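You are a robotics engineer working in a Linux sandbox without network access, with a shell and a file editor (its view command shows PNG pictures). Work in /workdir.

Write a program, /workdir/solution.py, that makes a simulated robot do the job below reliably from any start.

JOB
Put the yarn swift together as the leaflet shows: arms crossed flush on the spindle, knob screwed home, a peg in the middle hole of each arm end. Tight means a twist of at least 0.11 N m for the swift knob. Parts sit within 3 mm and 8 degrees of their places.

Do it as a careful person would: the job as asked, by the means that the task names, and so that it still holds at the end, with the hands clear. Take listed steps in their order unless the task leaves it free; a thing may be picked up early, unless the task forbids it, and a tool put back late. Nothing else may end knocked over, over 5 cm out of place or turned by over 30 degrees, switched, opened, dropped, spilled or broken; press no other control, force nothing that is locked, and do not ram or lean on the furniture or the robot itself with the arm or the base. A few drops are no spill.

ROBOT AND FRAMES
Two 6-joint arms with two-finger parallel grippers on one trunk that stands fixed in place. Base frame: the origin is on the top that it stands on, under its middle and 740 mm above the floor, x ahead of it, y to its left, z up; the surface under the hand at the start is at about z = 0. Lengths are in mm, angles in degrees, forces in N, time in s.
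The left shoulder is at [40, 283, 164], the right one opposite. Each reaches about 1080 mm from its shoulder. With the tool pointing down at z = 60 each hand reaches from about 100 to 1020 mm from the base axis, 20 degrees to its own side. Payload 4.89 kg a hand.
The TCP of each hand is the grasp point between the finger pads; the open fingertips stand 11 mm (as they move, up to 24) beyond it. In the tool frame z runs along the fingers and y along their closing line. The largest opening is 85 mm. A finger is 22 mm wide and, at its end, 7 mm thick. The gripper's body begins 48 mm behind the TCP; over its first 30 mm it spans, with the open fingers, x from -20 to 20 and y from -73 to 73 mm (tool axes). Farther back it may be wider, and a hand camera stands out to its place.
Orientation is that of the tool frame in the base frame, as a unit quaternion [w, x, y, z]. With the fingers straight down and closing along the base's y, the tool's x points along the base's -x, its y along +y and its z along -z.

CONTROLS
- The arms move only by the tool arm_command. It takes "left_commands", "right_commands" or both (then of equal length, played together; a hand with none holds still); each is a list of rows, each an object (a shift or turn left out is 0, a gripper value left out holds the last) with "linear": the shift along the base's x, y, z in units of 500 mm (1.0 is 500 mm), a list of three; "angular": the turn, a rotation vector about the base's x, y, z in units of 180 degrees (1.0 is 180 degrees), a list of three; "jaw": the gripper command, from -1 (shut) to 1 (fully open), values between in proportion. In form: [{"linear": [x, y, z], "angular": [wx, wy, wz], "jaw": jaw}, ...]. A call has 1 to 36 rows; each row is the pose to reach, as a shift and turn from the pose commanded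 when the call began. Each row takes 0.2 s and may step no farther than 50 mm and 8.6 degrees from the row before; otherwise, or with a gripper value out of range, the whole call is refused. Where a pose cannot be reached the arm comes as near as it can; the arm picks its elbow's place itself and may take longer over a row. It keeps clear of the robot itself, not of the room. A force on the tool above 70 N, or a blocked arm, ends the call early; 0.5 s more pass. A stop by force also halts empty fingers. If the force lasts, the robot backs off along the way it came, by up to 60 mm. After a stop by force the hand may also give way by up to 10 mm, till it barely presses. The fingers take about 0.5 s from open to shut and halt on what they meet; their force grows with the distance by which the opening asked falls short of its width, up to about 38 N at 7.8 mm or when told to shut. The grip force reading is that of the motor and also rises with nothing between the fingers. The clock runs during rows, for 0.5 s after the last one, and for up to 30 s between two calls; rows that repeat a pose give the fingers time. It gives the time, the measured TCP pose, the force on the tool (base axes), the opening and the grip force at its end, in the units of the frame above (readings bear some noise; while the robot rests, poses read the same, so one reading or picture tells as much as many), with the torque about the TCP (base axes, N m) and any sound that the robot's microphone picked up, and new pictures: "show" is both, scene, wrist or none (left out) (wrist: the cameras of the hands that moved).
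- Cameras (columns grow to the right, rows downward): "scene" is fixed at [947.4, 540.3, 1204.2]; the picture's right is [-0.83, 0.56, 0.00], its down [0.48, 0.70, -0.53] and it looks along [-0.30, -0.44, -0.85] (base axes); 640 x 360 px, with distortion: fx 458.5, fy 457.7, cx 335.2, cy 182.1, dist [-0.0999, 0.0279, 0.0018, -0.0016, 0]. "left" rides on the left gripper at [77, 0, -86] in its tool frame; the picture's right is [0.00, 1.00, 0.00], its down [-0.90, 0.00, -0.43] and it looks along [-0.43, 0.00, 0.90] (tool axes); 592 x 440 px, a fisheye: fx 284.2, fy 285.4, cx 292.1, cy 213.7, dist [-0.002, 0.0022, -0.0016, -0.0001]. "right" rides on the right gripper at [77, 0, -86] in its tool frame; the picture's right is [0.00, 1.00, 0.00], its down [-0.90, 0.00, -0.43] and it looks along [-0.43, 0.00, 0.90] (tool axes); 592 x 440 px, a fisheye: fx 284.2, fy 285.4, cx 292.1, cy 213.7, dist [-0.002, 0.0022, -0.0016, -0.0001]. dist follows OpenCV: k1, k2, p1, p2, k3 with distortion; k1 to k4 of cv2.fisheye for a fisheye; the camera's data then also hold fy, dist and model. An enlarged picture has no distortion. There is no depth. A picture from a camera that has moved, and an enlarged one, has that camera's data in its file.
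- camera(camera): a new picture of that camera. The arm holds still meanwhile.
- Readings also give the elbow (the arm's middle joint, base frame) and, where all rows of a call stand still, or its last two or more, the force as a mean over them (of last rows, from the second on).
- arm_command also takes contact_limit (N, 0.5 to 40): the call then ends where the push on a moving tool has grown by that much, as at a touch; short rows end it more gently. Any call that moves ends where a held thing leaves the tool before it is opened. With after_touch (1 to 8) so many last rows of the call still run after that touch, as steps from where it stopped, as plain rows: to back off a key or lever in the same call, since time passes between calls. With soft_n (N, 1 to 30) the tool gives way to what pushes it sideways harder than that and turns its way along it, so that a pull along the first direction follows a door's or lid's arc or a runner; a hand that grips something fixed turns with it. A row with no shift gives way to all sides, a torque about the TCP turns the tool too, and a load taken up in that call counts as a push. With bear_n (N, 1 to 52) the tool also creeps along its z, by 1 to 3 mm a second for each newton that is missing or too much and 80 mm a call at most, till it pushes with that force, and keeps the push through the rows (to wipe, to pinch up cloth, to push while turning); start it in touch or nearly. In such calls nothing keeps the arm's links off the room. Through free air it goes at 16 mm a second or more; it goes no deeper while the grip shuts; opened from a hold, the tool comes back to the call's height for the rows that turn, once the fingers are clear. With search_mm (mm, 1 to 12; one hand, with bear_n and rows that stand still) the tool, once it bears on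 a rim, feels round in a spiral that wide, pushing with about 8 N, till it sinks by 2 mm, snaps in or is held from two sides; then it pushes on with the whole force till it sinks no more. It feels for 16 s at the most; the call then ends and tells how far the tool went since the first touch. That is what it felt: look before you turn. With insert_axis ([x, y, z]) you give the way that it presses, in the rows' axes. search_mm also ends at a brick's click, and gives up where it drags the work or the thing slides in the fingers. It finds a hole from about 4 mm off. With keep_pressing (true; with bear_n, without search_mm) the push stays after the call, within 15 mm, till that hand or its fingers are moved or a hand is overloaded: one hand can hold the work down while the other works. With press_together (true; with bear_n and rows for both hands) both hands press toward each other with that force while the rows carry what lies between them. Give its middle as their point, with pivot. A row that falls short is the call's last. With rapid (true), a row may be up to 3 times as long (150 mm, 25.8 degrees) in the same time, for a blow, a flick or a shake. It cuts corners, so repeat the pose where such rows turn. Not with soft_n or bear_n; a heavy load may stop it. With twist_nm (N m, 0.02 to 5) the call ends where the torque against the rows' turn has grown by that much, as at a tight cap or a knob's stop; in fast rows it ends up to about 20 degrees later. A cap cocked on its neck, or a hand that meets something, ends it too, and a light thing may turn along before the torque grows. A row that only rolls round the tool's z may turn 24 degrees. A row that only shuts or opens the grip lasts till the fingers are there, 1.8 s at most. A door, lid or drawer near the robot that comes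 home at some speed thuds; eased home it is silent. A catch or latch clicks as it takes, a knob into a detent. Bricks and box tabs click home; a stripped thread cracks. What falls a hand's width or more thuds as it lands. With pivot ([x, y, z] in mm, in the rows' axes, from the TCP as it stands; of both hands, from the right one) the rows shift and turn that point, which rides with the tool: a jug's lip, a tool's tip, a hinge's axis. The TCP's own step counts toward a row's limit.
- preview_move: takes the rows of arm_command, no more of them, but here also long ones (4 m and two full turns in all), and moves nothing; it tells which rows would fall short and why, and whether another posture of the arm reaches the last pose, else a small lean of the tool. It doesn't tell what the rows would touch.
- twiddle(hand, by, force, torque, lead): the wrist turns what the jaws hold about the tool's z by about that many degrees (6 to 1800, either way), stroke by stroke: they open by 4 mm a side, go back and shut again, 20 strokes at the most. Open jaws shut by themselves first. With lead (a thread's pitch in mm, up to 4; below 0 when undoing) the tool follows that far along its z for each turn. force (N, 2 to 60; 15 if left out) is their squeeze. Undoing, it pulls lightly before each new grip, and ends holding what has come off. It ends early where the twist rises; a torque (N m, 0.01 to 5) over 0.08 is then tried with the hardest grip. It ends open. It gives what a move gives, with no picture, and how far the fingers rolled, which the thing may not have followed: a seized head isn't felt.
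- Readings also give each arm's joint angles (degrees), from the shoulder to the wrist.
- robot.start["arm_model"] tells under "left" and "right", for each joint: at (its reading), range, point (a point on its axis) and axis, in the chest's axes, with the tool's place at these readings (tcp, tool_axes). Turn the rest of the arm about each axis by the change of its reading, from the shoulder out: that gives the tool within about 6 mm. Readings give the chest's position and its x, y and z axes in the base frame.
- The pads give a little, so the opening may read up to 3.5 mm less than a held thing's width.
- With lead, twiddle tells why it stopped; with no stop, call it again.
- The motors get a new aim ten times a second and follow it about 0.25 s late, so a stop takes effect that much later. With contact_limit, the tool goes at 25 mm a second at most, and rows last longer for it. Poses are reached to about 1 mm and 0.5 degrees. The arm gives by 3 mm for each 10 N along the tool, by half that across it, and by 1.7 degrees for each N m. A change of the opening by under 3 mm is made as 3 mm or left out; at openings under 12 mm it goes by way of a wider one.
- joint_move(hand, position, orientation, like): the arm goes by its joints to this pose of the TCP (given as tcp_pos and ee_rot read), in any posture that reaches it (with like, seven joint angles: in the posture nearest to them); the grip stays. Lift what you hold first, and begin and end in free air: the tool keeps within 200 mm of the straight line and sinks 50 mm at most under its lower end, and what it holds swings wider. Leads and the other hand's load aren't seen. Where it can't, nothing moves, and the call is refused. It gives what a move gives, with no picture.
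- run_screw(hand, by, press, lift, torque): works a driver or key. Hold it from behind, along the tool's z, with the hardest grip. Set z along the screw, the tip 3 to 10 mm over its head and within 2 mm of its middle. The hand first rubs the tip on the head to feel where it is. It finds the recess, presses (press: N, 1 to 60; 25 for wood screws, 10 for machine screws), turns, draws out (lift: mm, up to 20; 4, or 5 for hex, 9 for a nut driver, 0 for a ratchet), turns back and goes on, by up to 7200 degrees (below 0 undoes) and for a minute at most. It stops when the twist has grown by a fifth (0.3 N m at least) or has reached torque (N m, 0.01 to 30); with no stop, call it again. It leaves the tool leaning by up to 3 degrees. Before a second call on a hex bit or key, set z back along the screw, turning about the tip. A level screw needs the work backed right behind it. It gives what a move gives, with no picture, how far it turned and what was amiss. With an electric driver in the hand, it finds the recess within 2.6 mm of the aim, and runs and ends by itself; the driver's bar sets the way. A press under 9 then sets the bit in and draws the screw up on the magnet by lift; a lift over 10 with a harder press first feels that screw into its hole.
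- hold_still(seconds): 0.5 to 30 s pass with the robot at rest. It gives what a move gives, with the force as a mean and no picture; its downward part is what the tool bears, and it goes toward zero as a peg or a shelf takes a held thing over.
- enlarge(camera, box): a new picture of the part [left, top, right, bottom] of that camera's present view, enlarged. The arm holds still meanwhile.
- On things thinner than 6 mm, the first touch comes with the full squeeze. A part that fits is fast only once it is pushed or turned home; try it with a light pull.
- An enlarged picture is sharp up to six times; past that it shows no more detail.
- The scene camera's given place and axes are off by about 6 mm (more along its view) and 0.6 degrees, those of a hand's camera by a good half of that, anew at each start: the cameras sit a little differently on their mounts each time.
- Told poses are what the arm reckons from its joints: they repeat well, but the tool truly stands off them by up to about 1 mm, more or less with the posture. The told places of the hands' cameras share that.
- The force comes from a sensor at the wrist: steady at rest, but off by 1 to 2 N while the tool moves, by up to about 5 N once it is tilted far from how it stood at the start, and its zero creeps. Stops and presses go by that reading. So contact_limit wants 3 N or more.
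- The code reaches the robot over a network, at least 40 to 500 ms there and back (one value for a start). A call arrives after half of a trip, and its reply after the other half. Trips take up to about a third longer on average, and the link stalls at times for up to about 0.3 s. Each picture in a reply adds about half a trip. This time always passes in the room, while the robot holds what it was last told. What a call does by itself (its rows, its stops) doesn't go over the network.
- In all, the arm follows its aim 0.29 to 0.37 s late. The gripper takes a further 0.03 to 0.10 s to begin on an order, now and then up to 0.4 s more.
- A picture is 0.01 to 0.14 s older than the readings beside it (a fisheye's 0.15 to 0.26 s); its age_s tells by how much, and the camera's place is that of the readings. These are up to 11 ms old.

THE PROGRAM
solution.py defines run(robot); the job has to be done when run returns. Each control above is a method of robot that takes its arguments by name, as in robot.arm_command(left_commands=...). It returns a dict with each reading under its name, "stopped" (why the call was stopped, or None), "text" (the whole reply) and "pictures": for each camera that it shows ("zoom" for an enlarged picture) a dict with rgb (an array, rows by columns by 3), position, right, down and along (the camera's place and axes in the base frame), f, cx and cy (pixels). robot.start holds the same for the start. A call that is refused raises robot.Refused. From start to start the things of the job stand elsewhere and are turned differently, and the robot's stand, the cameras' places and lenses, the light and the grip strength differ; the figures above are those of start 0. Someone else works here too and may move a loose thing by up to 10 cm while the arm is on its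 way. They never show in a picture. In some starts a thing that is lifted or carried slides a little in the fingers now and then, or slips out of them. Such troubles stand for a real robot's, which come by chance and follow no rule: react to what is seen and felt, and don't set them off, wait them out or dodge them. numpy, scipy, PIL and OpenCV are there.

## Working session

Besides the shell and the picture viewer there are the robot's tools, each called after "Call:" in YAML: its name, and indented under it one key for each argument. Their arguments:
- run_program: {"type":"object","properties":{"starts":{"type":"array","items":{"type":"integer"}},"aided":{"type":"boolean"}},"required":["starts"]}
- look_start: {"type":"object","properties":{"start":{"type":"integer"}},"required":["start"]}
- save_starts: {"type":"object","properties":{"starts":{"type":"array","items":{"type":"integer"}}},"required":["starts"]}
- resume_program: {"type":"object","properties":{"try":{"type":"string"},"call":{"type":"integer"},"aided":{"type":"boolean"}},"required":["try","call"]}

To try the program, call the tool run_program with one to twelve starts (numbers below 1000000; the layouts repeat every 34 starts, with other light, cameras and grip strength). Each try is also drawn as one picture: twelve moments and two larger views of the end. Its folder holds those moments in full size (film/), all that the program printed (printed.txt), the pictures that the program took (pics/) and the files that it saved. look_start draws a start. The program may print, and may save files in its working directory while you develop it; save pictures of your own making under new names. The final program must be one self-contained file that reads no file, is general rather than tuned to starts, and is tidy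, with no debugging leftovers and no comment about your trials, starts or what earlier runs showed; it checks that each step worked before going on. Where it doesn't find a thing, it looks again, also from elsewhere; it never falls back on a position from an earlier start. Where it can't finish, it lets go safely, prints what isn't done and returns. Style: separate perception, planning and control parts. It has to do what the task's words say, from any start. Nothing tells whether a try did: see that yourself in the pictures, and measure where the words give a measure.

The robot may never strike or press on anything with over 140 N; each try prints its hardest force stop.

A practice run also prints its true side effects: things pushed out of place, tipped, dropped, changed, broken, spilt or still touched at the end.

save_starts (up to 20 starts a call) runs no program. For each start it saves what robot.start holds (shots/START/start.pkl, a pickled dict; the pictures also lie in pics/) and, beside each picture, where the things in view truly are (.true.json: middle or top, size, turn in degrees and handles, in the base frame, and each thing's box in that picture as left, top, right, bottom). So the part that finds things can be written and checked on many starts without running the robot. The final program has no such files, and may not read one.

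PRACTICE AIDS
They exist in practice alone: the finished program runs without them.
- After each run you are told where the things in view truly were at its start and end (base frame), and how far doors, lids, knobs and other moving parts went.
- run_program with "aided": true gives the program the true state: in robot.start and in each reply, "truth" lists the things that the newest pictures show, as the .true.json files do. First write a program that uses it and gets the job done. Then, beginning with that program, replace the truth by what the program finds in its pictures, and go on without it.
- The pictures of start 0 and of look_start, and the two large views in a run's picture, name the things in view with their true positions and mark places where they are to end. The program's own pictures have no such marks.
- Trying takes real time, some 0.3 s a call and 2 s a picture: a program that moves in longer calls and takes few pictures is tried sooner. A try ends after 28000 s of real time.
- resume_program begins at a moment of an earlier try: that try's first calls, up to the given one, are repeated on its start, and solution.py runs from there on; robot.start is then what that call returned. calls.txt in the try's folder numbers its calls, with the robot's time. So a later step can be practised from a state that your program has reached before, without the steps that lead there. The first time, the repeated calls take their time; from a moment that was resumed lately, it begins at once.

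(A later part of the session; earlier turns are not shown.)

```bash
cd /workdir && cat src/b_see.py
```

```text
# ======================================================================================
# Perception: pictures, fitting models to them, finding things on the table
# ======================================================================================

def camera_pose(picture):
    axes = np.column_stack([picture["right"], picture["down"], picture["along"]])
    return pose(picture["position"], Rotation.from_matrix(axes).as_matrix())


def ramp(values, zero, one):
    return np.clip((values - zero) / (one - zero), 0, 1)


def sample(image, pixels):
    """The image's values at these pixels, which come as rows of points."""
    pixels = pixels.astype(np.float32)
    return cv2.remap(image, pixels[..., 0], pixels[..., 1], cv2.INTER_LINEAR, borderMode=cv2.BORDER_REPLICATE)


class View:
    """A picture with its camera's pose and the bodies that ride in front of that camera."""

    def __init__(self, picture, frame, riders=()):
        self.picture, self.pose, self.riders = picture, frame, list(riders)
        self.fisheye = picture.get("model") == "fisheye"
        self.focal = np.array([picture["f"], picture.get("fy", picture["f"])])
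        self.centre = np.array([picture["cx"], picture["cy"]])
        self.size = np.array(picture["rgb"].shape[1::-1])

    @property
    def eye(self):
        return self.pose[:3, 3]

    def bent(self, angle):
        return angle * np.polyval(np.r_[self.picture["dist"][::-1], 1], angle ** 2)

    def project(self, points):
        local = (points - self.eye) @ self.pose[:3, :3]
        if not self.fisheye:
            return self.centre + self.focal * local[..., :2] / np.maximum(local[..., 2:], 1e-3)
        angle = np.arctan2(norm(local[..., :2], axis=-1, keepdims=True), local[..., 2:])
        return self.centre + self.focal * self.bent(angle) * unit(local[..., :2])

    def rays(self, pixels):
        flat = (pixels - self.centre) / self.focal
        radius = norm(flat, axis=-1, keepdims=True)
        angle = 2 * radius - self.bent(radius) if self.fisheye else np.arctan(radius)
        return np.concatenate([unit(flat) * np.sin(angle), np.cos(angle)], axis=-1) @ self.pose[:3, :3].T

    def shows(self, pixels, margin=5):
        within = np.all((pixels > margin) & (pixels < self.size - 1 - margin), axis=-1)
        return within & (norm(pixels - self.centre, axis=-1) < 290) if self.fisheye else within

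    @cached_property
    def unhidden(self):
        """The pixels that show the room and not the hand or its load."""
        pixels = np.stack(np.meshgrid(np.arange(2, self.size[0], 4), np.arange(2, self.size[1], 4)), axis=-1)
        free = self.shows(pixels, 2).ravel()
        for body in self.riders:
            free &= ~body.meets(self.eye, self.rays(pixels).reshape(-1, 3))
        free = cv2.erode(free.reshape(pixels.shape[:2]).astype(np.float32), np.ones((3, 3)))
        return cv2.resize(free, tuple(map(int, self.size)), interpolation=cv2.INTER_NEAREST)

    @cached_property
    def likeness(self):
        """How well each pixel matches each material's colour, from 0 to 1."""
        smooth = cv2.GaussianBlur(self.picture["rgb"].astype(np.float32) / 255, (0, 0), 0.7)
        hue, saturation, value = cv2.split(cv2.cvtColor(smooth, cv2.COLOR_RGB2HSV))
        hue = (hue + 60) % 360 - 60
        lit = ramp(value, 0.05, 0.11)

        def band(hues, dull, vivid):
            return ramp(hue, hues[0], hues[1]) * ramp(hue, hues[3], hues[2]) * ramp(saturation, dull, vivid) * lit

        blue = band((178, 194, 232, 255), 0.05, 0.12)
        glare = band((15, 25, 70, 90), 0.02, 0.07) * ramp(value, 0.92, 0.97)
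        pale = np.maximum(band((25, 31, 65, 80), 0.14, 0.24), glare)
        brown = band((7, 13, 26, 32), 0.2, 0.35)
        return {PALE: pale, BROWN: brown, RED: band((-40, -22, 8, 14), 0.15, 0.3),
                "wood": np.minimum(pale + brown, 1), "green": band((85, 110, 172, 190), 0.08, 0.16),
                "blue": blue, "white": ramp(saturation, 0.26, 0.17) * ramp(value, 0.2, 0.35) * (1 - blue)}

    @cached_property
    def warm(self):
        return np.dstack([self.likeness[colour] for colour in (PALE, BROWN, RED)])

    @cached_property
    def shades(self):
        return cv2.GaussianBlur(np.sqrt(self.picture["rgb"].astype(np.float32) + 10), (0, 0), 0.9)

    @cached_property
    def grain(self):
        """The slope of the shades that is just more than noise."""
        return max(0.05, 3 * float(np.median(norm(np.gradient(self.shades, axis=1), axis=2))))


# Visible edge samples: place, normal across the line of sight, pixel, pixels per mm along that
# normal, colour, and whether another colour lies behind.
Sight = namedtuple("Sight", "points normals pixels across colours outline")
Match = namedtuple("Match", "outline edges count")
RAY_STEPS = np.geomspace(0.5, 90, 18)[:, None]
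REACH = 12


def body_sight(body, view, others):
    eye = body.local(view.eye)
    edges = body.shape.edges(eye)
    edges = edges[view.shows(view.project(carry(body.pose, edges[:, :3])))]
    first, second, rounding = edges[:, 3:6], edges[:, 6:9], edges[:, 10]
    rays = unit(eye - edges[:, :3])
    facing, bend = (dot(first, rays), dot(second, rays)), dot(first, second)
    resolved = norm(eye - edges[:, :3], axis=1) / view.focal[0] < edges[:, 11]
    contour = facing[0] * facing[1] < 0
    keep = contour | ((np.minimum(*facing) > 0) & (rounding == 0) & (bend < 0.9) & resolved)
    normals = unit(np.cross(np.cross(first, second), rays))
    normals *= np.where(dot(normals, first + second) < 0, -1, 1)[:, None]
    points = edges[:, :3] + rounding[:, None] * normals
    points, normals, rays, contour, colours = (a[keep] for a in (points, normals, rays, contour, edges[:, 9].astype(int)))

    hidden = body.shape.inside(points[:, None] + rays[:, None] * RAY_STEPS).any(axis=1)
    backed = body.shape.inside((points + 1.5 * normals)[:, None] - rays[:, None] * RAY_STEPS).any(axis=1)
    outline = contour & (colours != METAL) & ~(backed & ((colours != BROWN) | (body.shape is not STAND)))
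    points, normals, rays = carry(body.pose, points), normals @ body.pose[:3, :3].T, rays @ body.pose[:3, :3].T
    for other in others:
        hidden |= other.meets(points, rays)
        if other.shape.colours:
            outline &= ~(np.isin(colours, other.shape.colours) & other.meets(points + 1.5 * normals, -rays))
    pixels = view.project(points)
    across = (view.project(points + 0.1 * normals) - pixels) * 10
    return Sight(*(a[~hidden] for a in (points, normals, pixels, across, colours, outline)))


def sight(bodies, view, around):
    everything = list(dict.fromkeys([*bodies, *around, *view.riders]))
    parts = [body_sight(body, view, [other for other in everything if other is not body]) for body in bodies]
    return Sight(*map(np.concatenate, zip(*parts)))


def best_peaks(response, floor, ceiling):
    """For each row of responses: the offset of its best peak from the middle, and whether it has one."""
    inner = response[:, 1:-1]
    offsets = np.arange(inner.shape[1]) - inner.shape[1] // 2
    peaks = (inner > response[:, :-2]) & (inner >= response[:, 2:]) & (inner > floor)
    merit = peaks * np.minimum(inner, ceiling) * np.exp(-1.5 * (offsets / offsets[-1]) ** 2)
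    best, rows = merit.argmax(axis=1), np.arange(len(merit))
    before, top, after = (response[rows, best + k] for k in range(3))
    return offsets[best] + 0.5 * (after - before) / np.maximum(2 * top - before - after, 1e-6), peaks.any(axis=1)


def own_colour(view, seen, offsets):
    """How much the picture looks like each sample's colour at a row of pixel offsets from it."""
    own = np.minimum(seen.colours, RED)[:, None, None]
    return np.take_along_axis(sample(view.warm, seen.pixels[:, None] + offsets), own, axis=2)[..., 0]


def outline_offsets(view, seen, window):
    """How far outside each outline sample the body's colour ends (mm), and where it does so."""
    pitch = np.maximum(window / REACH, 0.4 / norm(seen.across, axis=1))
    line = np.arange(-REACH - 5, REACH + 6)[:, None] * (seen.across * pitch[:, None])[:, None]
    fall = np.array([[1, 2, 3, 3, 0, -3, -3, -2, -1]], np.float32) / 9
    offsets, found = best_peaks(cv2.filter2D(own_colour(view, seen, line), -1, fall)[:, 4:-4], 0.3, 0.7)
    return offsets * pitch, found & seen.outline


def colour_ends(view, seen):
    """At which samples the body's colour lies just within the outline and not just beyond it."""
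    scale = norm(seen.across, axis=1, keepdims=True)
    offsets = scale * [-1.0, -0.4, 0.6, 1.2, 1.8] + [-1.5, -0.5, 1.5, 3.0, 4.0]
    likeness = own_colour(view, seen, offsets[..., None] * unit(seen.across)[:, None])
    return likeness[:, :2].max(axis=1) - likeness[:, 2:].min(axis=1) > 0.4


def shade_lines(view, pixels, across, offsets):
    """The shades at these pixel offsets across an edge, averaged along it."""
    normal = unit(across)[:, None]
    line, tangent = pixels[:, None] + normal * offsets[..., None], normal[..., ::-1] * [1, -1]
    return sum(sample(view.shades, line + tangent * slide) for slide in (-2, 0, 2)) / 3


def edge_offsets(view, seen, window):
    """How far from each edge sample the picture has an edge (mm), and where it has one."""
    scale = norm(seen.across, axis=1)
    pitch = np.maximum(window * scale, 2.0) / REACH
    offsets = np.arange(-REACH - 1, REACH + 2) * pitch[:, None]
    slope = norm(shade_lines(view, seen.pixels, seen.across, offsets + 0.7)
                 - shade_lines(view, seen.pixels, seen.across, offsets - 0.7), axis=2) / 1.4
    offsets, found = best_peaks(slope, view.grain, 4 * view.grain)
    return offsets * pitch / scale, found


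def move_all(bodies, rigid):
    for body in bodies:
        body.pose = rigid @ body.pose


def fit_step(bodies, views, around, finder, window, prior, stiffness):
    """Move the bodies as one toward the edges found within the window."""
    pivot = bodies[0].position
    rows, gaps, spreads = [], [], []
    for view in views:
        seen = sight(bodies, view, around)
        if len(seen.points):
            offsets, found = finder(view, seen, window)
            rows.append(np.c_[seen.normals, np.radians(np.cross(seen.points - pivot, seen.normals))][found])
            gaps.append(offsets[found])
            spreads.append(np.maximum(window / 4, 0.6 / norm(seen.across[found], axis=1)))
    if sum(map(len, gaps)) < 8:
        return
    rows, gaps, spreads = map(np.concatenate, (rows, gaps, spreads))
    strayed = difference(bodies[0].pose, prior)
    step, trust = np.zeros(6), min(1.0, 20 / len(gaps))
    for softness in (3, 2, 1.4, 1, 1):
        weights = trust / np.maximum(spreads, 0.3) ** 2 / (1 + ((gaps - rows @ step) / (softness * spreads)) ** 2) ** 2
        weighted = rows.T * weights
        step = np.linalg.solve(weighted @ rows + stiffness, weighted @ gaps - stiffness @ strayed)
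    move_all(bodies, motion(step, pivot))


def slide_along(arm, views, around, reach):
    """Shift an arm along its length to where its holes and cross edges show best."""
    along, shifts = arm.pose[:3, 0], np.arange(-reach, reach + 0.1, 0.2)
    merit = -0.02 * np.abs(shifts)
    for view in views:
        seen = sight([arm], view, around)
        crossing = np.abs(seen.normals @ along) > 0.4
        if crossing.sum() > 8:
            pixels = view.project(seen.points[crossing] + shifts[:, None, None] * along).reshape(-1, 2)
            slope = 0
            for part in np.array_split(np.arange(len(pixels)), len(pixels) // 30000 + 1):
                pair = shade_lines(view, pixels[part], seen.across[crossing][part % crossing.sum()], np.array([-0.8, 0.8]))
                slope = np.append(slope, norm(pair[:, 1] - pair[:, 0], axis=1) / 1.6)
            merit += np.tanh(slope[1:] / (3 * view.grain)).reshape(len(shifts), -1).sum(axis=1)
    arm.pose = shifted(arm.pose, along * shifts[np.argmax(merit)])


def agreement(bodies, views, around=(), tolerance=0.4):
    """The shares of the outline and of all edges that the pictures bear out."""
    outline, edges = [[]], [[]]
    for view in views:
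        seen = sight(bodies, view, around)
        if len(seen.points):
            outline.append(colour_ends(view, seen)[seen.outline])
            edges.append(edge_offsets(view, seen, tolerance)[1])
    outline, edges = np.concatenate(outline), np.concatenate(edges)
    return Match(outline.sum() / (len(outline) + 3), edges.sum() / (len(edges) + 3), len(edges))


def fit(bodies, views, around, slack, window, axes=AXES, prior=None):
    """Fit bodies, as one rigid thing, to the pictures: first to the outline of their colours,
    then to their edges. Slack tells how far the first body may lie from its prior pose, as a
    step in the given axes; the window tells how far from its present pose it is sought."""
    prior = bodies[0].pose if prior is None else prior
    basis = np.kron(np.eye(2), axes)
    stiffness = basis @ np.diag(1.0 / np.square(slack)) @ basis.T
    reach = window
    while window > 1.2:
        fit_step(bodies, views, around, outline_offsets, window, prior, stiffness)
        window *= 0.65
    if len(bodies) == 1 and bodies[0].shape in ARMS:
        slide_along(bodies[0], views, around, max(reach, 3))
    for window in (0.9, 0.6, 0.4, 0.4):
        fit_step(bodies, views, around, edge_offsets, window, prior, stiffness)
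    return agreement(bodies, views, around)


def believable(match):
    return match.count > 30 and match.outline > 0.55 and match.edges > 0.5


def merit(match):
    return (match.edges - 0.55) * match.count + 100 * match.outline


def believable_in(views, body, around, slack, window, **options):
    """Fit one body, and leave it where it was unless the pictures bear the fit out."""
    before = body.pose
    if believable(fit([body], views, around, slack, window, **options)):
        return True
    body.pose = before
    return False


def best_guess(body, guesses, views, around, slack, window, axes=AXES):
    """Fit the body from each guessed pose and keep the fit that the pictures bear out best."""
    results = []
    for guess in guesses:
        body.pose = guess
        match = fit([body], views, around, slack, window, axes)
        results.append((merit(match), match, body.pose))
        if len(results) == 1 and believable(match) and min(match.outline, match.edges) > 0.82:
            break
    _, match, body.pose = max(results, key=lambda result: result[0])
    return believable(match)


def identify(part, views, around):
    """Find how a roughly known part lies, from two close views."""
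    if part.shape in ARMS:
        fit([part], views, around, (20, 20, 15, 0.1, 5, 5), 14, part.pose[:3, :3])
        rolls = sorted(range(-180, 180, 10), key=abs)
        guesses = [part.pose @ pose(rotation=turn(AHEAD * roll)) for roll in rolls]
        return best_guess(part, guesses, views, around, (5, 5, 5, 8, 2, 2), 3, part.pose[:3, :3])
    if part.shape is KNOB:
        leans = [0 * AHEAD, 180 * AHEAD] + [axis * tilt for tilt in (20, 44, 90, 140) for axis in circle(10)]
        guesses = [pose(part.middle, turn(lean)) @ pose(-KNOB.middle) for lean in leans]
        return best_guess(part, guesses, views, around, (10, 10, 10, 20, 20, 20), 9)
    leans = [0 * AHEAD] + [part.pose[:3, :3] @ axis * 12 for axis in circle(6)]
    guesses = [motion(np.r_[0, 0, 0, lean], part.middle) @ part.pose for lean in leans]
    return best_guess(part, guesses, views, around, (20, 20, 20, 12, 12, 12), 9)


def mount_correction(views, stand):
    """How a camera truly sits, from views of the stand: the correction to its told pose, and
    the largest disagreement that is left among the views (mm)."""
    sightings = []
    for view in views:
        seen = Body(STAND, stand.pose)
        if not believable_in([view], seen, (), (15, 15, 10, 2, 2, 5), 16):
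            return None, np.inf
        sightings.append(inv(view.pose) @ seen.pose)

    def gaps(values):
        mount, level = pose(values[:3], turn(values[3:6])), pose((*values[6:8], 0)) @ spin(values[8])
        return np.array([difference(view.pose @ mount @ seen, level) for view, seen in zip(views, sightings)])

    def misfit(values):
        return np.r_[(gaps(values) / (0.25, 0.25, 0.4, 0.3, 0.3, 0.1)).ravel(), values[:3] / 5, values[3:6] / 0.6]

    values = least_squares(misfit, np.r_[np.zeros(6), stand.position[:2], heading(stand.pose)]).x
    return pose(values[:3], turn(values[3:6])), norm(gaps(values)[:, :3], axis=1).max()


class Chart:
    """The table seen from straight above, pieced together from wide views."""
    CELL = 4.0
    GRID = np.stack(np.meshgrid(np.arange(160, 900, CELL), np.arange(-780, 780, CELL), indexing="ij"), axis=-1)

    def __init__(self, views):
        self.views = views
        top = (self.layer("blue", 0) + self.layer("green", 0) > 0.7).astype(np.uint8)
        top = cv2.morphologyEx(top, cv2.MORPH_OPEN, np.ones((5, 5))) > 0
        if top.sum() < 3000:
            raise Setback("the table top is not in sight")
        x, y = np.moveaxis(self.GRID, -1, 0)
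        margins = [x - x.min()]
        for outward, along, axis in ((x, y, 0), (y, x, 1), (-y, x, 1)):
            lines = top.sum(axis=axis) > 25
            slope, level = siegelslopes(np.where(top, outward, -np.inf).max(axis=axis)[lines], along.max(axis=axis)[lines])
            margins.append(level + slope * along - outward)
        self.inland = np.maximum(np.min(margins, axis=0), 0).astype(np.float32)

    def layer(self, colour, height):
        """How much each cell looks like this colour at this height; the floor is left out."""
        points = np.dstack([self.GRID, np.full(self.GRID.shape[:2], height)])
        total = weight = 0
        for view in self.views:
            pixels = view.project(points)
            seen = sample(view.unhidden, pixels) * view.shows(pixels)
            behind = view.eye + (points - view.eye) * view.eye[2] / (view.eye[2] - height)
            on_table = self.edge_distance(behind) > 0 if height else 1
            total, weight = total + seen * on_table * sample(view.likeness[colour], pixels), weight + seen
        return total / np.maximum(weight, 1e-3)

    def edge_distance(self, points):
        """How far inside the table's edge these points lie; 0 beyond it."""
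        cells = (points[..., :2] - self.GRID[0, 0]) / self.CELL
        return map_coordinates(self.inland, np.moveaxis(cells, -1, 0), order=1)

    def best_place(self, image, pattern, radius, headings):
        """The score and the pose at which a pattern fits an image best. The pattern maps points
        to the region that should be filled and the region that should be empty."""
        span = np.arange(-radius, radius + 1, self.CELL)
        patch = np.stack(np.meshgrid(span, span, [0.0], indexing="ij"), axis=-1)[:, :, 0]
        best = (-np.inf, None)
        for angle in headings:
            filled, empty = pattern(patch @ turn(UP * angle))
            kernel = (filled / filled.sum() - 0.5 * empty / empty.sum()).astype(np.float32)
            score = cv2.filter2D(image, -1, kernel, borderType=cv2.BORDER_CONSTANT)
            cell = np.unravel_index(score.argmax(), score.shape)
            if score[cell] > best[0]:
                best = (score[cell], pose((*self.GRID[cell], 0)) @ spin(angle))
        return best

    def stand(self):
        def cross(points):
            distance = STAND.distance(points + 11 * UP)
            return distance < -3, (distance > 8) & (distance < 26)

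        score, frame = self.best_place(self.layer("wood", 22), cross, 140, range(0, 90, 3))
        return frame if score > 0.62 else None

    def arm(self, shape):
        def bar(points):
            along, across = np.abs(points[..., 0]), np.abs(points[..., 1])
            ends = (along > 186) & (along < 204) & (across < 14)
            return (along < 176) & (across < 9), ends | ((along < 180) & (across > 24) & (across < 34))

        score, frame, top = max(
            ((*self.best_place(self.layer(shape.colours[0], top), bar, 204, range(-90, 90, 3)), top)
             for top in (18, 34, 52)), key=lambda found: found[0])
        return Body(shape, shifted(frame, UP * max(9, top - 7))) if score > 0.5 else None

    def leaflet(self):
        def foot(points):
            x, y = points[..., 0], np.abs(points[..., 1])
            behind = (x > -15) & (x < -1)
            return behind & (y < 210), ((x > 1) & (x < 15) & (y < 210)) | (behind & (y > 214) & (y < 250))

        paper = (self.layer("white", 0) - self.layer("blue", 0)) * (self.GRID[..., 0] < 450)
        score, frame = self.best_place(paper, foot, 252, range(-36, 37, 2))
        return Body(LEAFLET, frame) if score > 0.6 else None

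    def boards(self):
        green = (self.layer("green", BOARD_TOP) > 0.45).astype(np.uint8)
        green = cv2.morphologyEx(cv2.morphologyEx(green, cv2.MORPH_OPEN, np.ones((3, 3))), cv2.MORPH_CLOSE, np.ones((13, 13)))
        boards = []
        for patch in cv2.findContours(green, cv2.RETR_EXTERNAL, cv2.CHAIN_APPROX_SIMPLE)[0]:
            centre, size, angle = cv2.minAreaRect(self.GRID[patch[:, 0, 1], patch[:, 0, 0]].astype(np.float32))
            if min(size) > 60:
                block = Block(UP * BOARD_TOP / 2, np.r_[np.add(size, self.CELL), BOARD_TOP] / 2)
                boards.append(Body(Shape("board", [block]), pose((*centre, 0)) @ spin(angle)))
        return boards

    def colour_at(self, points, colours):
        """For each view, how much each row of points looks like one of these colours."""
        return np.array([sum(sample(view.likeness[colour], view.project(points)) for colour in colours).mean(axis=1)
                         for view in self.views])

    def red_spots(self):
        """The middles of red things, found where the views agree, the plainest first."""
        depths = [cv2.distanceTransform(((view.likeness[RED] > 0.5) * view.unhidden).astype(np.uint8), cv2.DIST_L2, 5)
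                  for view in self.views]
        spots = []
        for view, depth in zip(self.views, depths):
            depth = cv2.GaussianBlur(depth, (0, 0), 1)
            peaks = np.argwhere((depth == cv2.dilate(depth, np.ones((7, 7)))) & (depth > 1.2))[:, ::-1]
            for ray in view.rays(peaks):
                points = view.eye + np.outer((np.arange(4, 140, 2.0) - view.eye[2]) / min(ray[2], -1e-3), ray)
                radii = [sample(image, other.project(points)[None])[0] * norm(points - other.eye, axis=1) / other.focal[0]
                         for other, image in zip(self.views, depths)]
                merit_along = np.sqrt(np.prod(radii, axis=0)) * (self.edge_distance(points) > 0)
                if merit_along.max() > 4.5:
                    spots.append((merit_along.max(), points[merit_along > 0.9 * merit_along.max()].mean(axis=0)))
        return [point for _, point in sorted(spots, key=lambda spot: -spot[0])]

    def red_part(self, spot):
        """The knob or the peg whose red head is at this spot, if it is either."""
        ring = np.array([circle(16) * 12.5 @ turn(swing(UP, view.eye - spot)).T + spot for view in self.views])
        if np.diagonal(self.colour_at(ring, [RED])).min() > 0.62:
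            return Body(KNOB, pose(spot - KNOB.middle))
        axes = np.vstack([[UP]] + [circle(48) * np.cos(rise) + UP * np.sin(rise)
                                   for rise in np.radians([0, -12, 12, 25, 40, 55, 70, 82])])
        axes = axes[spot[2] - 90 * axes[:, 2] > -8]
        shafts = spot - axes[:, None] * np.arange(14, 78, 6.0)[:, None]
        score = self.colour_at(shafts, [PALE, RED]).mean(axis=0) + 0.15 * (axes[:, 2] == 1)
        for view in self.views:
            aside = unit(np.cross(axes, view.eye - spot))[:, None] * 14
            flanks = view.project(np.concatenate([shafts + aside, shafts - aside], axis=1))
            score -= 0.15 * sample(view.likeness[PALE], flanks).mean(axis=1)
        if score.max() > 0.5:
            return Body(PEG, pose(spot, turn(swing(UP, axes[score.argmax()]))) @ pose(-PEG.middle))
        return None

    def red_parts(self, known):
        """The knob and the pegs that are not among the known bodies."""
        parts = []
        for spot in self.red_spots():
            taken = [body for body in known + parts if body.shape in (KNOB, PEG, LEAFLET)]
            explained = all(any(body.meets(view.eye, unit(spot - view.eye)[None])[0] for body in taken)
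                            for view in self.views)
            if not explained and all(body.distance(spot) > 5 for body in taken):
                part = self.red_part(spot)
                parts += [part] if part else []
        return parts
```

```bash
cd /workdir && cat src/c_plan.py
```

```text
# ======================================================================================
# Planning: postures, clearances, grasps, routes and places to put things
# ======================================================================================

HOVER = 60.0             # the hand takes its last look this far before a grasp
PLAY = 16                # the jaws come this much wider than the part
ARM_GRIP = 31.0          # an arm is held this far from its hole, which faces the camera
STEEPEST = 56.0          # the tool leans no farther from straight down

# A way to take a part: the width that the jaws meet, and whether it can be mounted as it is held.
Grasp = namedtuple("Grasp", "hand tool width direct")


class Seat(namedtuple("Seat", "base offset entry")):
    """Where a part belongs on another body, and how far above that the two first meet."""

    @property
    def pose(self):
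        return self.base.pose @ self.offset

    def miss(self, part):
        """How far a part is off this seat: sideways, upward and in tilt."""
        gap = part.position - self.pose[:3, 3]
        return norm(gap[:2]), gap[2], angle_between(part.axis, self.pose[:3, 2])


class Linkage:
    """The joints of one arm, from the model that the robot tells."""

    def __init__(self, model, chest):
        self.used = used = np.ptp(model["range"], axis=1) > 0
        self.rest, self.limits = np.array(model["at"])[used], np.array(model["range"])[used]
        self.points = carry(chest, model["point"])[used]
        self.axes = np.array(model["axis"])[used] @ chest[:3, :3].T
        self.tool = chest @ pose(model["tcp"], np.transpose(model["tool_axes"]))

    def forward(self, joints):
        frame, points, axes = np.eye(4), [], []
        for angle, point, axis in zip(joints - self.rest, self.points, self.axes):
            points.append(carry(frame, point))
            axes.append(frame[:3, :3] @ axis)
            frame = frame @ motion(np.r_[0, 0, 0, axis * angle], point)
        return np.array(points), np.array(axes), frame @ self.tool

    def solve(self, target, margin=6.0):
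        """The joint angles for a tool pose in the arm's usual posture, or None."""
        joints = self.rest.copy()
        for _ in range(40):
            points, axes, tool = self.forward(joints)
            error = difference(target, tool) * [1, 1, 1, 4, 4, 4]
            if norm(error) < 0.5:
                joints[-1] = wrapped(joints[-1])
                within = (joints > self.limits[:, 0] + margin) & (joints < self.limits[:, 1] - margin)
                return joints if within.all() else None
            rates = np.c_[np.radians(np.cross(axes, tool[:3, 3] - points)), 4 * axes]
            step = np.linalg.solve(rates @ rates.T + 0.05 * np.eye(6), rates @ error)
            joints += step * min(1, 30 / np.abs(step).max())
        return None

    def winding(self, joints):
        """Roughly the tool's turn about the vertical, counted on past half a turn."""
        return joints[0] * self.axes[0, 2] + joints[-1] * self.axes[-1, 2]

    def roll_room(self, joints):
        """How far the wrist can still roll clockwise and anticlockwise, seen from above."""
        low, high = np.sort((self.limits[-1] - joints[-1]) * np.sign(self.axes[-1, 2]))
        return -low, high

    def spheres(self, joints):
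        """Middles and radii of spheres that fill the arm from the shoulder to the flange."""
        points, axes, tool = self.forward(joints)
        elbow = points[2] + axes[1] * np.dot(points[1] - points[2], axes[1])
        links = [(points[1], elbow, 57), (points[2], points[3], 45), (points[3], points[4], 48),
                 (points[4], points[5], 48), (points[5], carry(tool, -UP * 120), 45)]
        return np.vstack([np.linspace(np.r_[start, radius], np.r_[end, radius], int(norm(end - start) / 25) + 2)
                          for start, end, radius in links])


def clearance(points, obstacles):
    """The least distance of these points from the obstacles."""
    return min([body.distance(points).min(initial=np.inf) for body in obstacles], default=np.inf)


def shortfall(room, wanted):
    return max(0.0, wanted - room)


def backed(tool, distance):
    return tool @ pose(-UP * distance)


def lean_of(tool):
    return angle_between(tool[:3, 2], -UP)


def hand_points(tool, openings):
    return carry(tool, np.vstack([gripper_cloud(round(opening)) for opening in openings]))


def hand_cost(tool, openings, obstacles):
    """What speaks against the hand standing at this pose and drawing back from it."""
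    points = hand_points(tool, openings)
    if points[:, 2].min() < 0.8:
        return np.inf
    near = [body for body in obstacles if body.distance(tool[:3, 3]) < 260]
    fingers = points[:, 2] < tool[2, 3] + 35
    boards = [body for body in near if body.shape.name == "board"]
    others = [body for body in near if body not in boards]
    floor = min(points[:, 2].min(), clearance(points, boards))
    swept = np.vstack([points - tool[:3, 2] * back for back in (0, 15, 35, HOVER)])
    room = clearance(swept, others)
    if min(floor - 0.8, room + 2) < 0:
        return np.inf
    return (6 * shortfall(floor, 2.5) + 12 * shortfall(room, 4) + shortfall(room, 20)
            + 0.3 * shortfall(clearance(points[~fingers], others), 40))


def posture_cost(hand, tool, obstacles):
    """What speaks against the arm's posture for this tool pose. A steep upper arm may nudge the
    leaflet along; a stretched one would bear down on it."""
    joints = hand.linkage.solve(tool)
    if joints is None:
        return np.inf
    spheres = hand.linkage.spheres(joints)
    centres, radii = spheres[:, :3], spheres[:, 3]
    room = min([(body.distance(centres) - radii).min() for body in obstacles] + [(centres[:, 2] - radii).min()])
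    steep = angle_between(centres[1] - centres[0], UP) < 36
    if room < 0 and not steep:
        return np.inf
    apart = (norm(centres[:, None] - hand.neighbour[:, :3], axis=2) - radii[:, None] - hand.neighbour[:, 3]).min()
    return (4 * shortfall(room, 8 if steep else 25) + 3 * shortfall(apart, 40) + 0.03 * abs(joints[-1])
            + 0.5 * shortfall(170 - abs(joints[-1]), 15) + 0.1 * abs(joints[0]))


def cheapest(options, further_cost):
    """The best of (cost, option) pairs once a further cost, dearer to work out, is added."""
    best_cost, best = np.inf, None
    for cost, option in sorted(options, key=lambda pair: pair[0]):
        if cost >= best_cost:
            break
        cost += further_cost(option)
        if cost < best_cost:
            best_cost, best = cost, option
    return best


def tool_at(point, closing, pointing, depth, width):
    """The tool pose at which the fingertips reach this deep beyond a point."""
    closing = unit(closing - pointing * np.dot(closing, pointing))
    rotation = np.column_stack([np.cross(closing, pointing), closing, pointing])
    return pose(point + pointing * (depth - fingertip(width)), rotation)


def arm_grips(arm):
    """Ways to hold an arm as (cost, tool pose, width, direct)."""
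    along, across, top = arm.pose[:3, :3].T
    faces = ((top, across, 28.0, 5.0), (-top, across, 28.0, 5.0), (across, top, 18.0, -3.0), (-across, top, 18.0, -3.0))
    upper, closing, width, depth = max(faces, key=lambda face: face[0][2])
    for side, offset, less in product((-1, 1), (ARM_GRIP, 42.0, 60.0, 85.0), (0.0, 3.0)):
        ahead = along * side
        tool = tool_at(arm.position - ahead * offset, np.cross(-upper, ahead), -upper, depth - less, width)
        direct = upper is top and offset < 50
        yield offset - ARM_GRIP + 3 * less + 60 * (not direct), tool, width, direct


def turned_grips(part):
    """Ways to hold a knob or a peg as (cost, tool pose, width, direct)."""
    shape, lean = part.shape, angle_between(part.axis, UP)
    if lean < STEEPEST:
        for closing in circle(24) @ part.pose[:3, :3].T:
            depth = 5.5 if shape is KNOB else 15.0
            yield 0.0, tool_at(part.middle, closing, -part.axis, depth, shape.width), shape.width, True
    if 8 < lean < 172:
        closings = [unit(np.cross(part.axis, UP)) * side for side in (-1, 1)]
    else:
        closings = circle(16) if shape is KNOB else []
    for closing, pitch, depth in product(closings, range(-55, 56, 10), (2.0, 4.0, 6.0)):
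        pointing = turn(closing * pitch) @ -UP
        askew = angle_between(pointing, -part.axis)
        if shape is KNOB:
            yield 50 - 2 * depth, tool_at(part.middle, closing, pointing, depth, shape.width), shape.width, False
        elif askew < STEEPEST:
            tool = tool_at(carry(part.pose, UP * 60), closing, pointing, depth - 1, 14.0)
            hidden = np.dot(tool[:3, 0], part.axis) > 0
            yield 40 - 3 * depth + 0.3 * askew + 30 * hidden, tool, 14.0, True


def resting_cost(shape, tilt):
    """How far from ready for mounting a part comes to lie if it is let go at this tilt."""
    if shape in ARMS:
        return 0.2 * tilt if tilt < 49 else 70.0 if tilt < 117 else 200.0
    if shape is KNOB:
        return 1.5 * tilt if tilt < 22 else 60 + 2 * abs(tilt - 90) if abs(tilt - 90) < 13 else 200.0
    return abs(tilt - 90)


def resting_holds(shape, grip, width):
    """Ways to hold a part just over a level top, as (cost, tool pose); its middle is then over the
    origin. The grip is the part's pose in the tool frame."""
    holds = []
    for lean in range(-66, 67, 3):
        tool = pose(rotation=TOOL_DOWN @ turn((AHEAD if shape in ARMS else LEFT) * lean))
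        if shape in ARMS:
            along = (tool @ grip)[:3, 0]
            tool = pose(rotation=turn(swing(along, along * [1, 1, 0]))) @ tool
        part = Body(shape, tool @ grip)
        lowest = part.cloud[:, 2].min()
        drop = shortfall(hand_points(tool, (width, width + 10))[:, 2].min() - lowest, 1.2)
        cost = resting_cost(shape, angle_between(part.axis, UP)) + 4 * drop + 0.05 * abs(lean)
        holds.append((cost, shifted(tool, np.r_[-part.middle[:2], drop - lowest])))
    return sorted(holds, key=lambda hold: hold[0])[:3]


def plan_grasp(part, hands, obstacles):
    """The best grasp of a part; hands maps each hand to the cost of choosing it."""
    grips = arm_grips(part) if part.shape in ARMS else turned_grips(part)
    options = []
    for cost, tool, width, direct in grips:
        if lean_of(tool) <= STEEPEST:
            cost += 0.2 * lean_of(tool) + hand_cost(tool, (width, width + PLAY), obstacles)
            if not direct and cost < np.inf:
                cost += resting_holds(part.shape, inv(tool) @ part.pose, width)[0][0]
            options += [(cost + extra, Grasp(hand, tool, width, direct)) for hand, extra in hands.items()]
    grasp = cheapest(options, lambda grasp: max(posture_cost(grasp.hand, backed(grasp.tool, back), obstacles)
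                                                for back in (0, HOVER)))
    if grasp is None:
        raise Setback(f"there is no room to take the {part.shape.name}")
    return grasp


def plan_rest(hand, chart, obstacles):
    """A tool pose for putting the load down on a free patch of the table or of a board."""
    part = hand.load
    boards = [body for body in obstacles if body.shape.name == "board"]
    others = [body for body in obstacles if body not in boards]
    shifts = np.array(list(product(*[range(-270, 271, 30)] * 2, [0])))
    spots = part.middle * [1, 1, 0] + shifts
    options = []
    for (cost, hold), angle in product(resting_holds(part.shape, hand.grip, hand.opening), range(0, 360, 15)):
        tool = spin(angle) @ hold
        outline = spots[:, None] + carry(tool @ hand.grip, part.shape.cloud[::7]) * [1, 1, 0] + UP
        plan_distance = np.min([body.distance(outline + 8 * UP) for body in boards] + [np.full(outline.shape[:2], 99)], axis=0)
        on_board = (plan_distance < -7.9).mean(axis=1) > (0.75 if part.shape in ARMS else 0.99)
        room = np.min([body.distance(outline + 14 * UP).min(axis=1) for body in others], axis=0)
        room = np.minimum(room, np.where(on_board, 35, plan_distance.min(axis=1) + 12))
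        inland = chart.edge_distance(outline).min(axis=1)
        costs = (cost + norm(shifts, axis=1) / 12 + abs(wrapped(heading(tool) - heading(hand.pose))) / 15
                 + np.maximum(0, 65 - room) + 0.5 * np.maximum(0, 110 - inland) * (part.shape not in ARMS))
        for i in np.argsort(np.where((room > 28) & (inland > 25), costs, np.inf))[:8]:
            if room[i] > 28 and inland[i] > 25:
                options.append((costs[i], shifted(tool, spots[i] + UP * BOARD_TOP * on_board[i])))
    openings = (hand.opening, hand.opening + 10)
    tool = cheapest(options, lambda tool: hand_cost(tool, openings, obstacles) + posture_cost(hand, tool, obstacles))
    if tool is None:
        raise Setback(f"there is no room to put the {part.shape.name} down")
    return tool


def free_seats(shape, stand, placed):
    """The seats that the next part of this shape may take, each with a cost."""
    if shape is PALE_ARM:
        return [(4 * abs(wrapped(angle, 90)), Seat(stand, pose(UP * ARM_SEAT) @ spin(angle), SPINDLE_TOP - ARM_SEAT + 9))
                for angle in range(0, 360, 15)]
    if shape is DARK_ARM:
        across = heading(placed[0].pose) - heading(stand.pose) + 90
        return [(0.0, Seat(stand, pose(UP * ARM_SEAT) @ spin(across + angle), SPINDLE_TOP - ARM_SEAT))
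                for angle in (0, 180)]
    if shape is KNOB:
        return [(0.0, Seat(stand, pose(UP * KNOB_START), SPINDLE_TOP - KNOB_START))]
    seats = [Seat(arm, pose((side * HOLE_PLACES[1], 0, 9 - PIN_LENGTH)), PIN_LENGTH)
             for arm in placed[:2] for side in (-1, 1)]
    return [(0.0, seat) for seat in seats if all(seat.miss(body)[0] > 20 for body in placed)]


def plan_mount(hand, seats, obstacles):
    """The seat for the load, turned so that the hand stands well at it."""
    part, options = hand.load, []
    loose = [body for body in obstacles if body.shape not in (STAND, *ARMS) and body.shape.name != "board"]
    for cost, seat in seats:
        if part.shape in ARMS:
            cross = np.vstack([carry(seat.pose @ spin(angle), part.shape.cloud) for angle in (0, 90)])
            options.append((cost + 30 * shortfall(clearance(cross, loose), 6), seat))
            continue
        for angle in range(0, 360, 10):
            turned = seat._replace(offset=seat.offset @ spin(angle))
            facing = (turned.pose @ inv(hand.grip))[:3, 0]
            awkward = 25 * abs(np.dot(facing, seat.base.pose[:3, 0])) - 0.15 * norm(seat.pose[:3, 3] - part.position)
            options.append((cost + 100 + awkward * (part.shape is PEG), turned))

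    def further_cost(seat):
        tool = seat.pose @ inv(hand.grip)
        cost = posture_cost(hand, tool, obstacles)
        if cost < np.inf and part.shape is KNOB:
            cost += hand.linkage.roll_room(hand.linkage.solve(tool))[1] / 4
        if cost < np.inf:
            cost += hand_cost(tool, (hand.opening, hand.opening + 10), obstacles)
        return cost + norm(turn_vector(tool[:3, :3] @ hand.pose[:3, :3].T)) / 30

    seat = cheapest(options, further_cost)
    if seat is None:
        raise Setback(f"the {part.shape.name} cannot be mounted as it is held")
    return seat


def plan_views(target, hands, obstacles):
    """A hand and two tool poses from which its camera sees a point from two sides."""
    options = [(extra + abs(offset) / 6, (hand, [pose((target[0] + 25, target[1] + offset + side, 205), TOOL_DOWN)
                                                for side in (-55, 55)]))
               for hand, extra in hands.items() for offset in range(-270, 271, 45)]
    views = cheapest(options, lambda option: max(posture_cost(option[0], tool, obstacles) for tool in option[1]))
    if views is None:
        raise Setback("neither hand can look there")
    return views


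def leaflet_drift(leaflet, home):
    """How far the leaflet's middle stands ahead of where it stood, and by how much it is turned."""
    middle = carry(inv(home) @ leaflet.pose, LEAFLET.middle)
    return middle[0] - LEAFLET.middle[0], heading(inv(home) @ leaflet.pose)


def plan_push(leaflet, home, hands, obstacles):
    """A hand and the first and last tool pose for pushing the leaflet home with shut fingers. A push
    off its middle turns it back as well."""
    ahead, turned = leaflet_drift(leaflet, home)
    best = np.clip(-np.radians(turned) * LEAFLET.gyration ** 2 / ahead, -150, 150)
    options = []
    for aside, yaw, lean in product(best + np.arange(-60, 61, 20), range(0, 360, 30), (0, 12, 25)):
        rotation = turn(LEFT * lean) @ turn(UP * yaw) @ TOOL_DOWN
        ends = [frame @ backed(pose((gap, aside, 13), rotation), fingertip(0)) for frame, gap in ((leaflet.pose, 18), (home, 3))]
        cost = abs(aside - best) + hand_cost(ends[0], [0], obstacles + [leaflet])
        options += [(cost + extra, (hand, *ends)) for hand, extra in hands.items()]
    push = cheapest(options, lambda push: posture_cost(push[0], push[1], obstacles + [leaflet])
                    + posture_cost(push[0], push[2], obstacles + [Body(LEAFLET, home)]))
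    if push is None:
        raise Setback("there is no room to push the leaflet back")
    return push


def line(start, end, stride, degrees=7.0):
    """Poses along the straight way from one pose to another, the first left out."""
    step = difference(end, start)
    count = int(max(norm(step[:3]) / stride, norm(step[3:]) / degrees)) + 1
    return [motion(step * (i + 1) / count, start[:3, 3]) @ start for i in range(count)]


def lean_and_turn(tool):
    lean = swing(-UP, tool[:3, 2])
    return lean, heading(turn(-lean) @ tool[:3, :3] @ TOOL_DOWN)


def route(hand, goal, obstacles, stride):
    """Poses that lead to the goal: up, over and down, no higher than the obstacles make it needful."""
    start, joints = hand.pose, hand.linkage.solve(goal, margin=1.0)
    if joints is None:
        raise Setback("a pose is out of reach")
    (lean, yaw), (end_lean, end_yaw) = lean_and_turn(start), lean_and_turn(goal)
    about = hand.linkage.winding(joints) - hand.linkage.winding(hand.joints)
    sweep = about + wrapped(end_yaw - yaw - about)
    shift = goal[:3, 3] - start[:3, 3]
    count = int(max(norm(shift) / stride, np.hypot(sweep, norm(end_lean - lean)) / 6.8)) + 1
    over = np.array([pose(start[:3, 3] + shift * f, turn(lean + (end_lean - lean) * f) @ turn(UP * (yaw + sweep * f)) @ TOOL_DOWN)
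                     for f in np.linspace(0, 1, 2 * count + 1)])
    cloud = gripper_cloud(round(hand.opening))
    if hand.load:
        cloud = np.vstack([cloud, carry(hand.grip, hand.load.shape.cloud)])
    for level in np.arange(over[:, 2, 3].min(), 330, 10):
        over[:, 2, 3] = np.maximum(over[:, 2, 3], level)
        points = np.vstack([carry(tool, cloud) for tool in over])
        if clearance(points[points[:, 2] < 290], obstacles) > 14 and points[:, 2].min() > 10:
            break
    rise, sink = line(start, over[0], stride), line(over[-1], goal, stride)
    return rise + rise[-1:] * (len(rise) > 1) + list(over[2::2]) + [over[-1]] * (len(sink) > 1) + sink
```

```bash
cd /workdir && sed -n 1,290p src/d_ctl.py
```

```text
# ======================================================================================
# Control: the hands, the skills and the job
# ======================================================================================

GIVE = 0.3               # mm that the arm yields for each N
PARK = (330, 245, 650)   # places of the left hand; those of the right hand mirror them
LOOKOUTS = [[(465, 235, 400), (465, 50, 400)], [(560, 240, 360), (420, 130, 330)]]
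RUN_DOWN_TORQUE = 0.07   # N m at which the knob counts as run down
TIGHT_TORQUE = 0.175     # steady twist that is aimed at
LEAST_TORQUE = 0.135     # steady twist that will do where the fingers slip first
STOP_TORQUE = 0.24       # a single reading this high means that the knob has met its stop
LEAFLET_PLAY = 28.0      # a leaflet that the arms have nudged farther than this is pushed back
ORDER = [PALE_ARM, DARK_ARM, KNOB, PEG, PEG, PEG, PEG]
TRIES = 9


class Hand:
    """One arm with its gripper and camera. All moves are reckoned from the pose that it reads."""

    def __init__(self, robot, side, readings):
        self.robot, self.side, self.readings = robot, side, readings
        chest = pose(readings["chest position"], np.transpose(readings["chest axes"]))
        self.linkage = Linkage(robot.start["arm_model"][side], chest)
        self.lens = robot.start["pictures"][side]
        self.camera_seat = inv(self.pose) @ camera_pose(self.lens)
        self.mount = np.eye(4)
        self.mirror = np.array([1, 1 if side == "left" else -1, 1])
        self.neighbour = None
        self.load = self.grip = None

    def read(self, name):
        return np.array(self.readings[f"{self.side}_{name}"], float)

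    @property
    def pose(self):
        return pose(self.read("tcp_pos"), Rotation.from_quat(np.roll(self.read("ee_rot"), -1)).as_matrix())

    @property
    def joints(self):
        return self.read("joint angles")[self.linkage.used]

    @property
    def opening(self):
        return float(self.read("width"))

    @property
    def force(self):
        return self.read("mean force" if f"{self.side}_mean force" in self.readings else "contact_force")

    @property
    def twist(self):
        return self.read("ft_torque")[2]

    def post(self, place):
        return pose(np.multiply(place, self.mirror), TOOL_DOWN)

    def send(self, poses, opening=None, **guards):
        """Run one call of poses; true if one of the given guards ended it."""
        steps = [difference(frame, self.pose) for frame in poses]
        rows = [{"linear": list(step[:3] / 500), "angular": list(step[3:] / 180)} for step in steps]
        if opening is not None:
            rows = [dict(row, jaw=float(np.clip(opening / 42.5 - 1, -1, 1))) for row in rows]
        before = self.opening
        reply = self.robot.arm_command(**{f"{self.side}_commands": rows}, **guards)
        self.readings.update(reply)
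        if self.load:
            self.load.pose = self.pose @ self.grip
            if self.opening < min(before, self.load.shape.width) - 6 and self.opening < 10:
                name, self.load = self.load.shape.name, None
                raise Setback(f"the {name} slipped out of the fingers")
        if reply["stopped"] and not guards.keys() & {"contact_limit", "twist_nm", "bear_n"}:
            raise Setback(f"the {self.side} arm was stopped: {reply['stopped']}")
        return bool(reply["stopped"])

    def follow(self, poses, opening=None, **guards):
        """Go through the poses and come to rest at the last; true if a guard stopped the hand."""
        while poses:
            turns = [norm(difference(frame, self.pose)[3:]) for frame in poses[:34]]
            count = next((i for i, angle in enumerate(turns) if angle > 150), len(turns))
            part, poses = poses[:count], poses[count:]
            if self.send(part + part[-1:] * (0 if poses else 2), opening, **guards):
                return True
            gap = difference(part[-1], self.pose)
            if norm(gap[:3]) > 7 or norm(gap[3:]) > 4:
                raise Setback(f"the {self.side} arm fell short of its aim")
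            poses = line(self.pose, poses[0], 45, 8.2) + poses[1:] if poses else []
        return False

    def move(self, tool, stride=20.0, **guards):
        return self.follow(line(self.pose, tool, stride), **guards)

    def set_jaws(self, opening):
        self.send([self.pose] * 3, opening)

    def take(self, part, width, opening=0.0):
        """Shut the jaws on a part of this width."""
        self.set_jaws(opening)
        if not width - 4.5 < self.opening < width + 2.5:
            found = self.opening
            self.set_jaws(max(width, found) + 10)
            raise Setback(f"the jaws shut to {found:.0f} mm on the {part.shape.name}")
        grip = inv(self.pose) @ part.pose
        self.load, self.grip = part, shifted(grip, -LEFT * carry(grip, part.shape.middle)[1] * (part.shape is not PEG))

    def let_go(self):
        self.load = None
        self.set_jaws(self.opening + 11)

    def bear(self, force, travel=0.0, search=None):
        """Creep straight down, about this far, till the hand bears this force; with a search
        width, feel round for a hole as well."""
        options = {"search_mm": search} if search else {}
        self.send([self.pose] * int(np.clip(travel / 3 + 9, 3, 36)), bear_n=force, insert_axis=list(-UP), **options)

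    def press(self, travel, force, free):
        """Push straight down in small steps till the hand bears this force more than in free air
        or has gone this far."""
        start = self.pose
        for _ in range(int(travel / 2) + 4):
            missing, left = force - (self.force - free)[2], travel - (start[2, 3] - self.pose[2, 3])
            if missing < 0.6 or left < 0.3:
                break
            self.send([shifted(self.pose, -UP * np.clip(min(missing * GIVE * 1.2, left), 0.5, 3.2))] * 3)

    def ease_off(self, free):
        """Lift the hand till it hardly bears on anything."""
        for _ in range(3):
            push = self.force[2] - free[2]
            if push > 1.5:
                self.send([shifted(self.pose, UP * min((push - 0.5) * GIVE, 5))] * 3)

    def turn_about(self, pivot, angle, stride, lead=0.0, **guards):
        """Turn about a vertical line, rising by the lead for each turn; true if a guard stopped it."""
        count = int(abs(angle) / stride) + 1
        return self.follow([motion(np.r_[0, 0, lead * part / 360, 0, 0, part], pivot) @ self.pose
                            for part in np.linspace(0, angle, count + 1)[1:]], **guards)

    def look(self, target=None, radius=0.0):
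        """A wide view, or an enlarged one of the ball of this radius round the target."""
        if target is None:
            picture = self.robot.camera(camera=self.side)["pictures"][self.side]
        else:
            wide = View(self.lens, self.pose @ self.camera_seat @ self.mount)
            half = int(np.clip(np.arctan(radius / norm(target - wide.eye)) * wide.focal[0], 40, 190))
            column, row = np.clip(wide.project(target), half, wide.size - half).astype(int).tolist()
            box = [column - half, row - half, column + half, row + half]
            picture = self.robot.enlarge(camera=self.side, box=box)["pictures"]["zoom"]
        riders = [Body(gripper_shape(self.opening), self.pose)] + ([self.load] if self.load else [])
        return View(picture, camera_pose(picture) @ self.mount, riders)


class Job:
    """The assembly: what is known of the table, and the steps that change it."""

    def __init__(self, robot):
        readings = dict(robot.start)
        self.robot = robot
        self.hands = [Hand(robot, side, readings) for side in ("left", "right")]
        for hand, other in zip(self.hands, self.hands[::-1]):
            hand.neighbour = other.linkage.spheres(other.linkage.solve(other.post(PARK)))
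        self.hand = self.hands[1]
        self.chart = self.stand = self.leaflet = self.leaflet_home = None
        self.placed, self.loose, self.boards = [], [], []
        self.last_seen = {}

    # ---- what stands on the table --------------------------------------------------

    @property
    def swift(self):
        return [self.stand] + self.placed if self.stand else []

    def things(self, but=None):
        everything = self.swift + self.loose + self.boards + [self.leaflet]
        return [body for body in everything if body not in (None, but, self.hand.load)]

    def hand_choice(self):
        return {hand: 0.0 if hand is self.hand else 8.0 for hand in self.hands}

    def level_swift(self):
        level = pose(self.stand.position * [1, 1, 0]) @ spin(heading(self.stand.pose))
        move_all(self.swift, level @ inv(self.stand.pose))

    def refit_swift(self, views, bodies=None, window=6):
        """Fit the swift, or some bodies of it, anew; the rest goes along. True if it is there."""
        self.level_swift()
        bodies = bodies or self.swift
        before = bodies[0].pose
        match = fit(bodies, views, self.things(), (12, 12, 0.5, 0.15, 0.15, 5), window)
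        rigid = bodies[0].pose @ inv(before)
        if believable(match):
            move_all([body for body in self.swift if body not in bodies], rigid)
        else:
            move_all(bodies, inv(rigid))
        return believable(match)

    def locate_swift(self):
        frame = self.chart.stand()
        if frame is None:
            raise Setback("the stand is not in sight")
        self.stand = self.stand or Body(STAND, frame)
        frame = frame @ spin(90 * round(wrapped(heading(self.stand.pose) - heading(frame)) / 90))
        results = []
        for angle in (0, 90, 180, 270) if self.placed else (0,):
            move_all(self.swift, frame @ spin(angle) @ inv(self.stand.pose))
            match = fit(self.swift, self.chart.views, (), (15, 15, 0.5, 0.1, 0.1, 6), 12)
            results.append((match.outline + 0.03 * (angle == 0), self.stand.pose))
        move_all(self.swift, max(results, key=lambda result: result[0])[1] @ inv(self.stand.pose))
        self.level_swift()

    def survey(self, hand, lookouts):
        """Look over the table from two places and note where everything is."""
        self.employ(hand)
        views = []
        for tool in sorted(map(hand.post, lookouts), key=lambda tool: norm(tool[:3, 3] - hand.pose[:3, 3])):
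            self.travel(tool)
            views.append(hand.look())
        self.chart = Chart(views)
        self.leaflet = self.chart.leaflet() or self.leaflet
        if self.leaflet and self.leaflet_home is None:
            self.leaflet_home = self.leaflet.pose
        self.boards = self.chart.boards()
        self.locate_swift()
        settled = [body.shape for body in self.placed + [hand.load] if body]
        arms = [arm for arm in (self.chart.arm(shape) for shape in ARMS if shape not in settled) if arm]
        arms = [arm for arm in arms
                if fit([arm], views, self.swift, (15, 15, 12, 0.1, 4, 5), 14, arm.pose[:3, :3]).outline > 0.3]
        self.loose = arms + self.chart.red_parts(self.swift + [self.leaflet] * bool(self.leaflet))
        self.last_seen.update({body.shape: body.position for body in self.loose})

    def calibrate(self, hand):
        """Find how this hand's camera sits, by looking at the stand from several sides."""
        for attempt in range(4):
            hand.mount = np.eye(4)
            try:
                self.survey(hand, LOOKOUTS[attempt % 2])
            except Setback as trouble:
                print(trouble)
                continue
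            views = []
            for angle, back, height in ((0, 45, 215), (80, 30, 215), (-80, 30, 215), (0, 0, 125)):
                self.travel(pose(self.stand.position) @ spin(angle) @ pose((back, 0, height), TOOL_DOWN))
                views.append(hand.look(self.stand.position + 22 * UP, 125))
            mount, spread = mount_correction(views, self.stand)
            if spread < 1.5:
                hand.mount = mount
                return True
        raise Setback(f"the {hand.side} camera could not be set by the stand")

    def find(self, shape, attempt):
        """The next part of this shape and the close views that show how it lies."""
        side = self.last_seen.get(shape, 0 * UP)[1]
        hands = sorted(self.hands, key=lambda hand: -hand.mirror[1] * side - 120 * (hand is self.hand))
        for hand, lookouts in product(hands, LOOKOUTS[::-1] if attempt % 2 else LOOKOUTS):
            self.survey(hand, lookouts)
            parts = [body for body in self.loose if body.shape is shape]
            for part in sorted(parts, key=lambda body: norm(body.position - self.stand.position)):
                viewer, tools = plan_views(part.middle, self.hand_choice(), self.things())
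                self.employ(viewer)
                views = []
                for tool in sorted(tools, key=lambda tool: norm(tool[:3, 3] - viewer.pose[:3, 3])):
                    self.travel(tool)
                    views.append(viewer.look(part.cloud.mean(axis=0), {KNOB: 36, PEG: 65}.get(shape, 135)))
                if identify(part, views, self.things(but=part)):
                    return part, views
        raise Setback(f"no {shape.name} was found")

    # ---- moving about --------------------------------------------------------------

    def travel(self, tool, opening=None):
        hand = self.hand
        hand.follow(route(hand, tool, self.things(), 25.0 if hand.load else 40.0), opening)

    def employ(self, hand):
        """Make this the working hand; the other waits high up at its own side."""
        if hand is not self.hand:
            self.travel(self.hand.post(PARK))
            self.hand = hand

    # ---- skills --------------------------------------------------------------------

    def track(self, part, window):
        """Look at a part that lies before the hand and note where it is now."""
        view = self.hand.look(part.middle - part.axis * 25 * (part.shape is PEG), 32 if part.shape is KNOB else 58)
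        if not believable_in([view], part, self.things(but=part), (10, 10, 0.8, 1.5, 1.5, 4), window):
            raise Setback(f"the {part.shape.name} is no longer where it was")

    def pick(self, part):
        """Take hold of a part; true if it can be mounted as it is held."""
```

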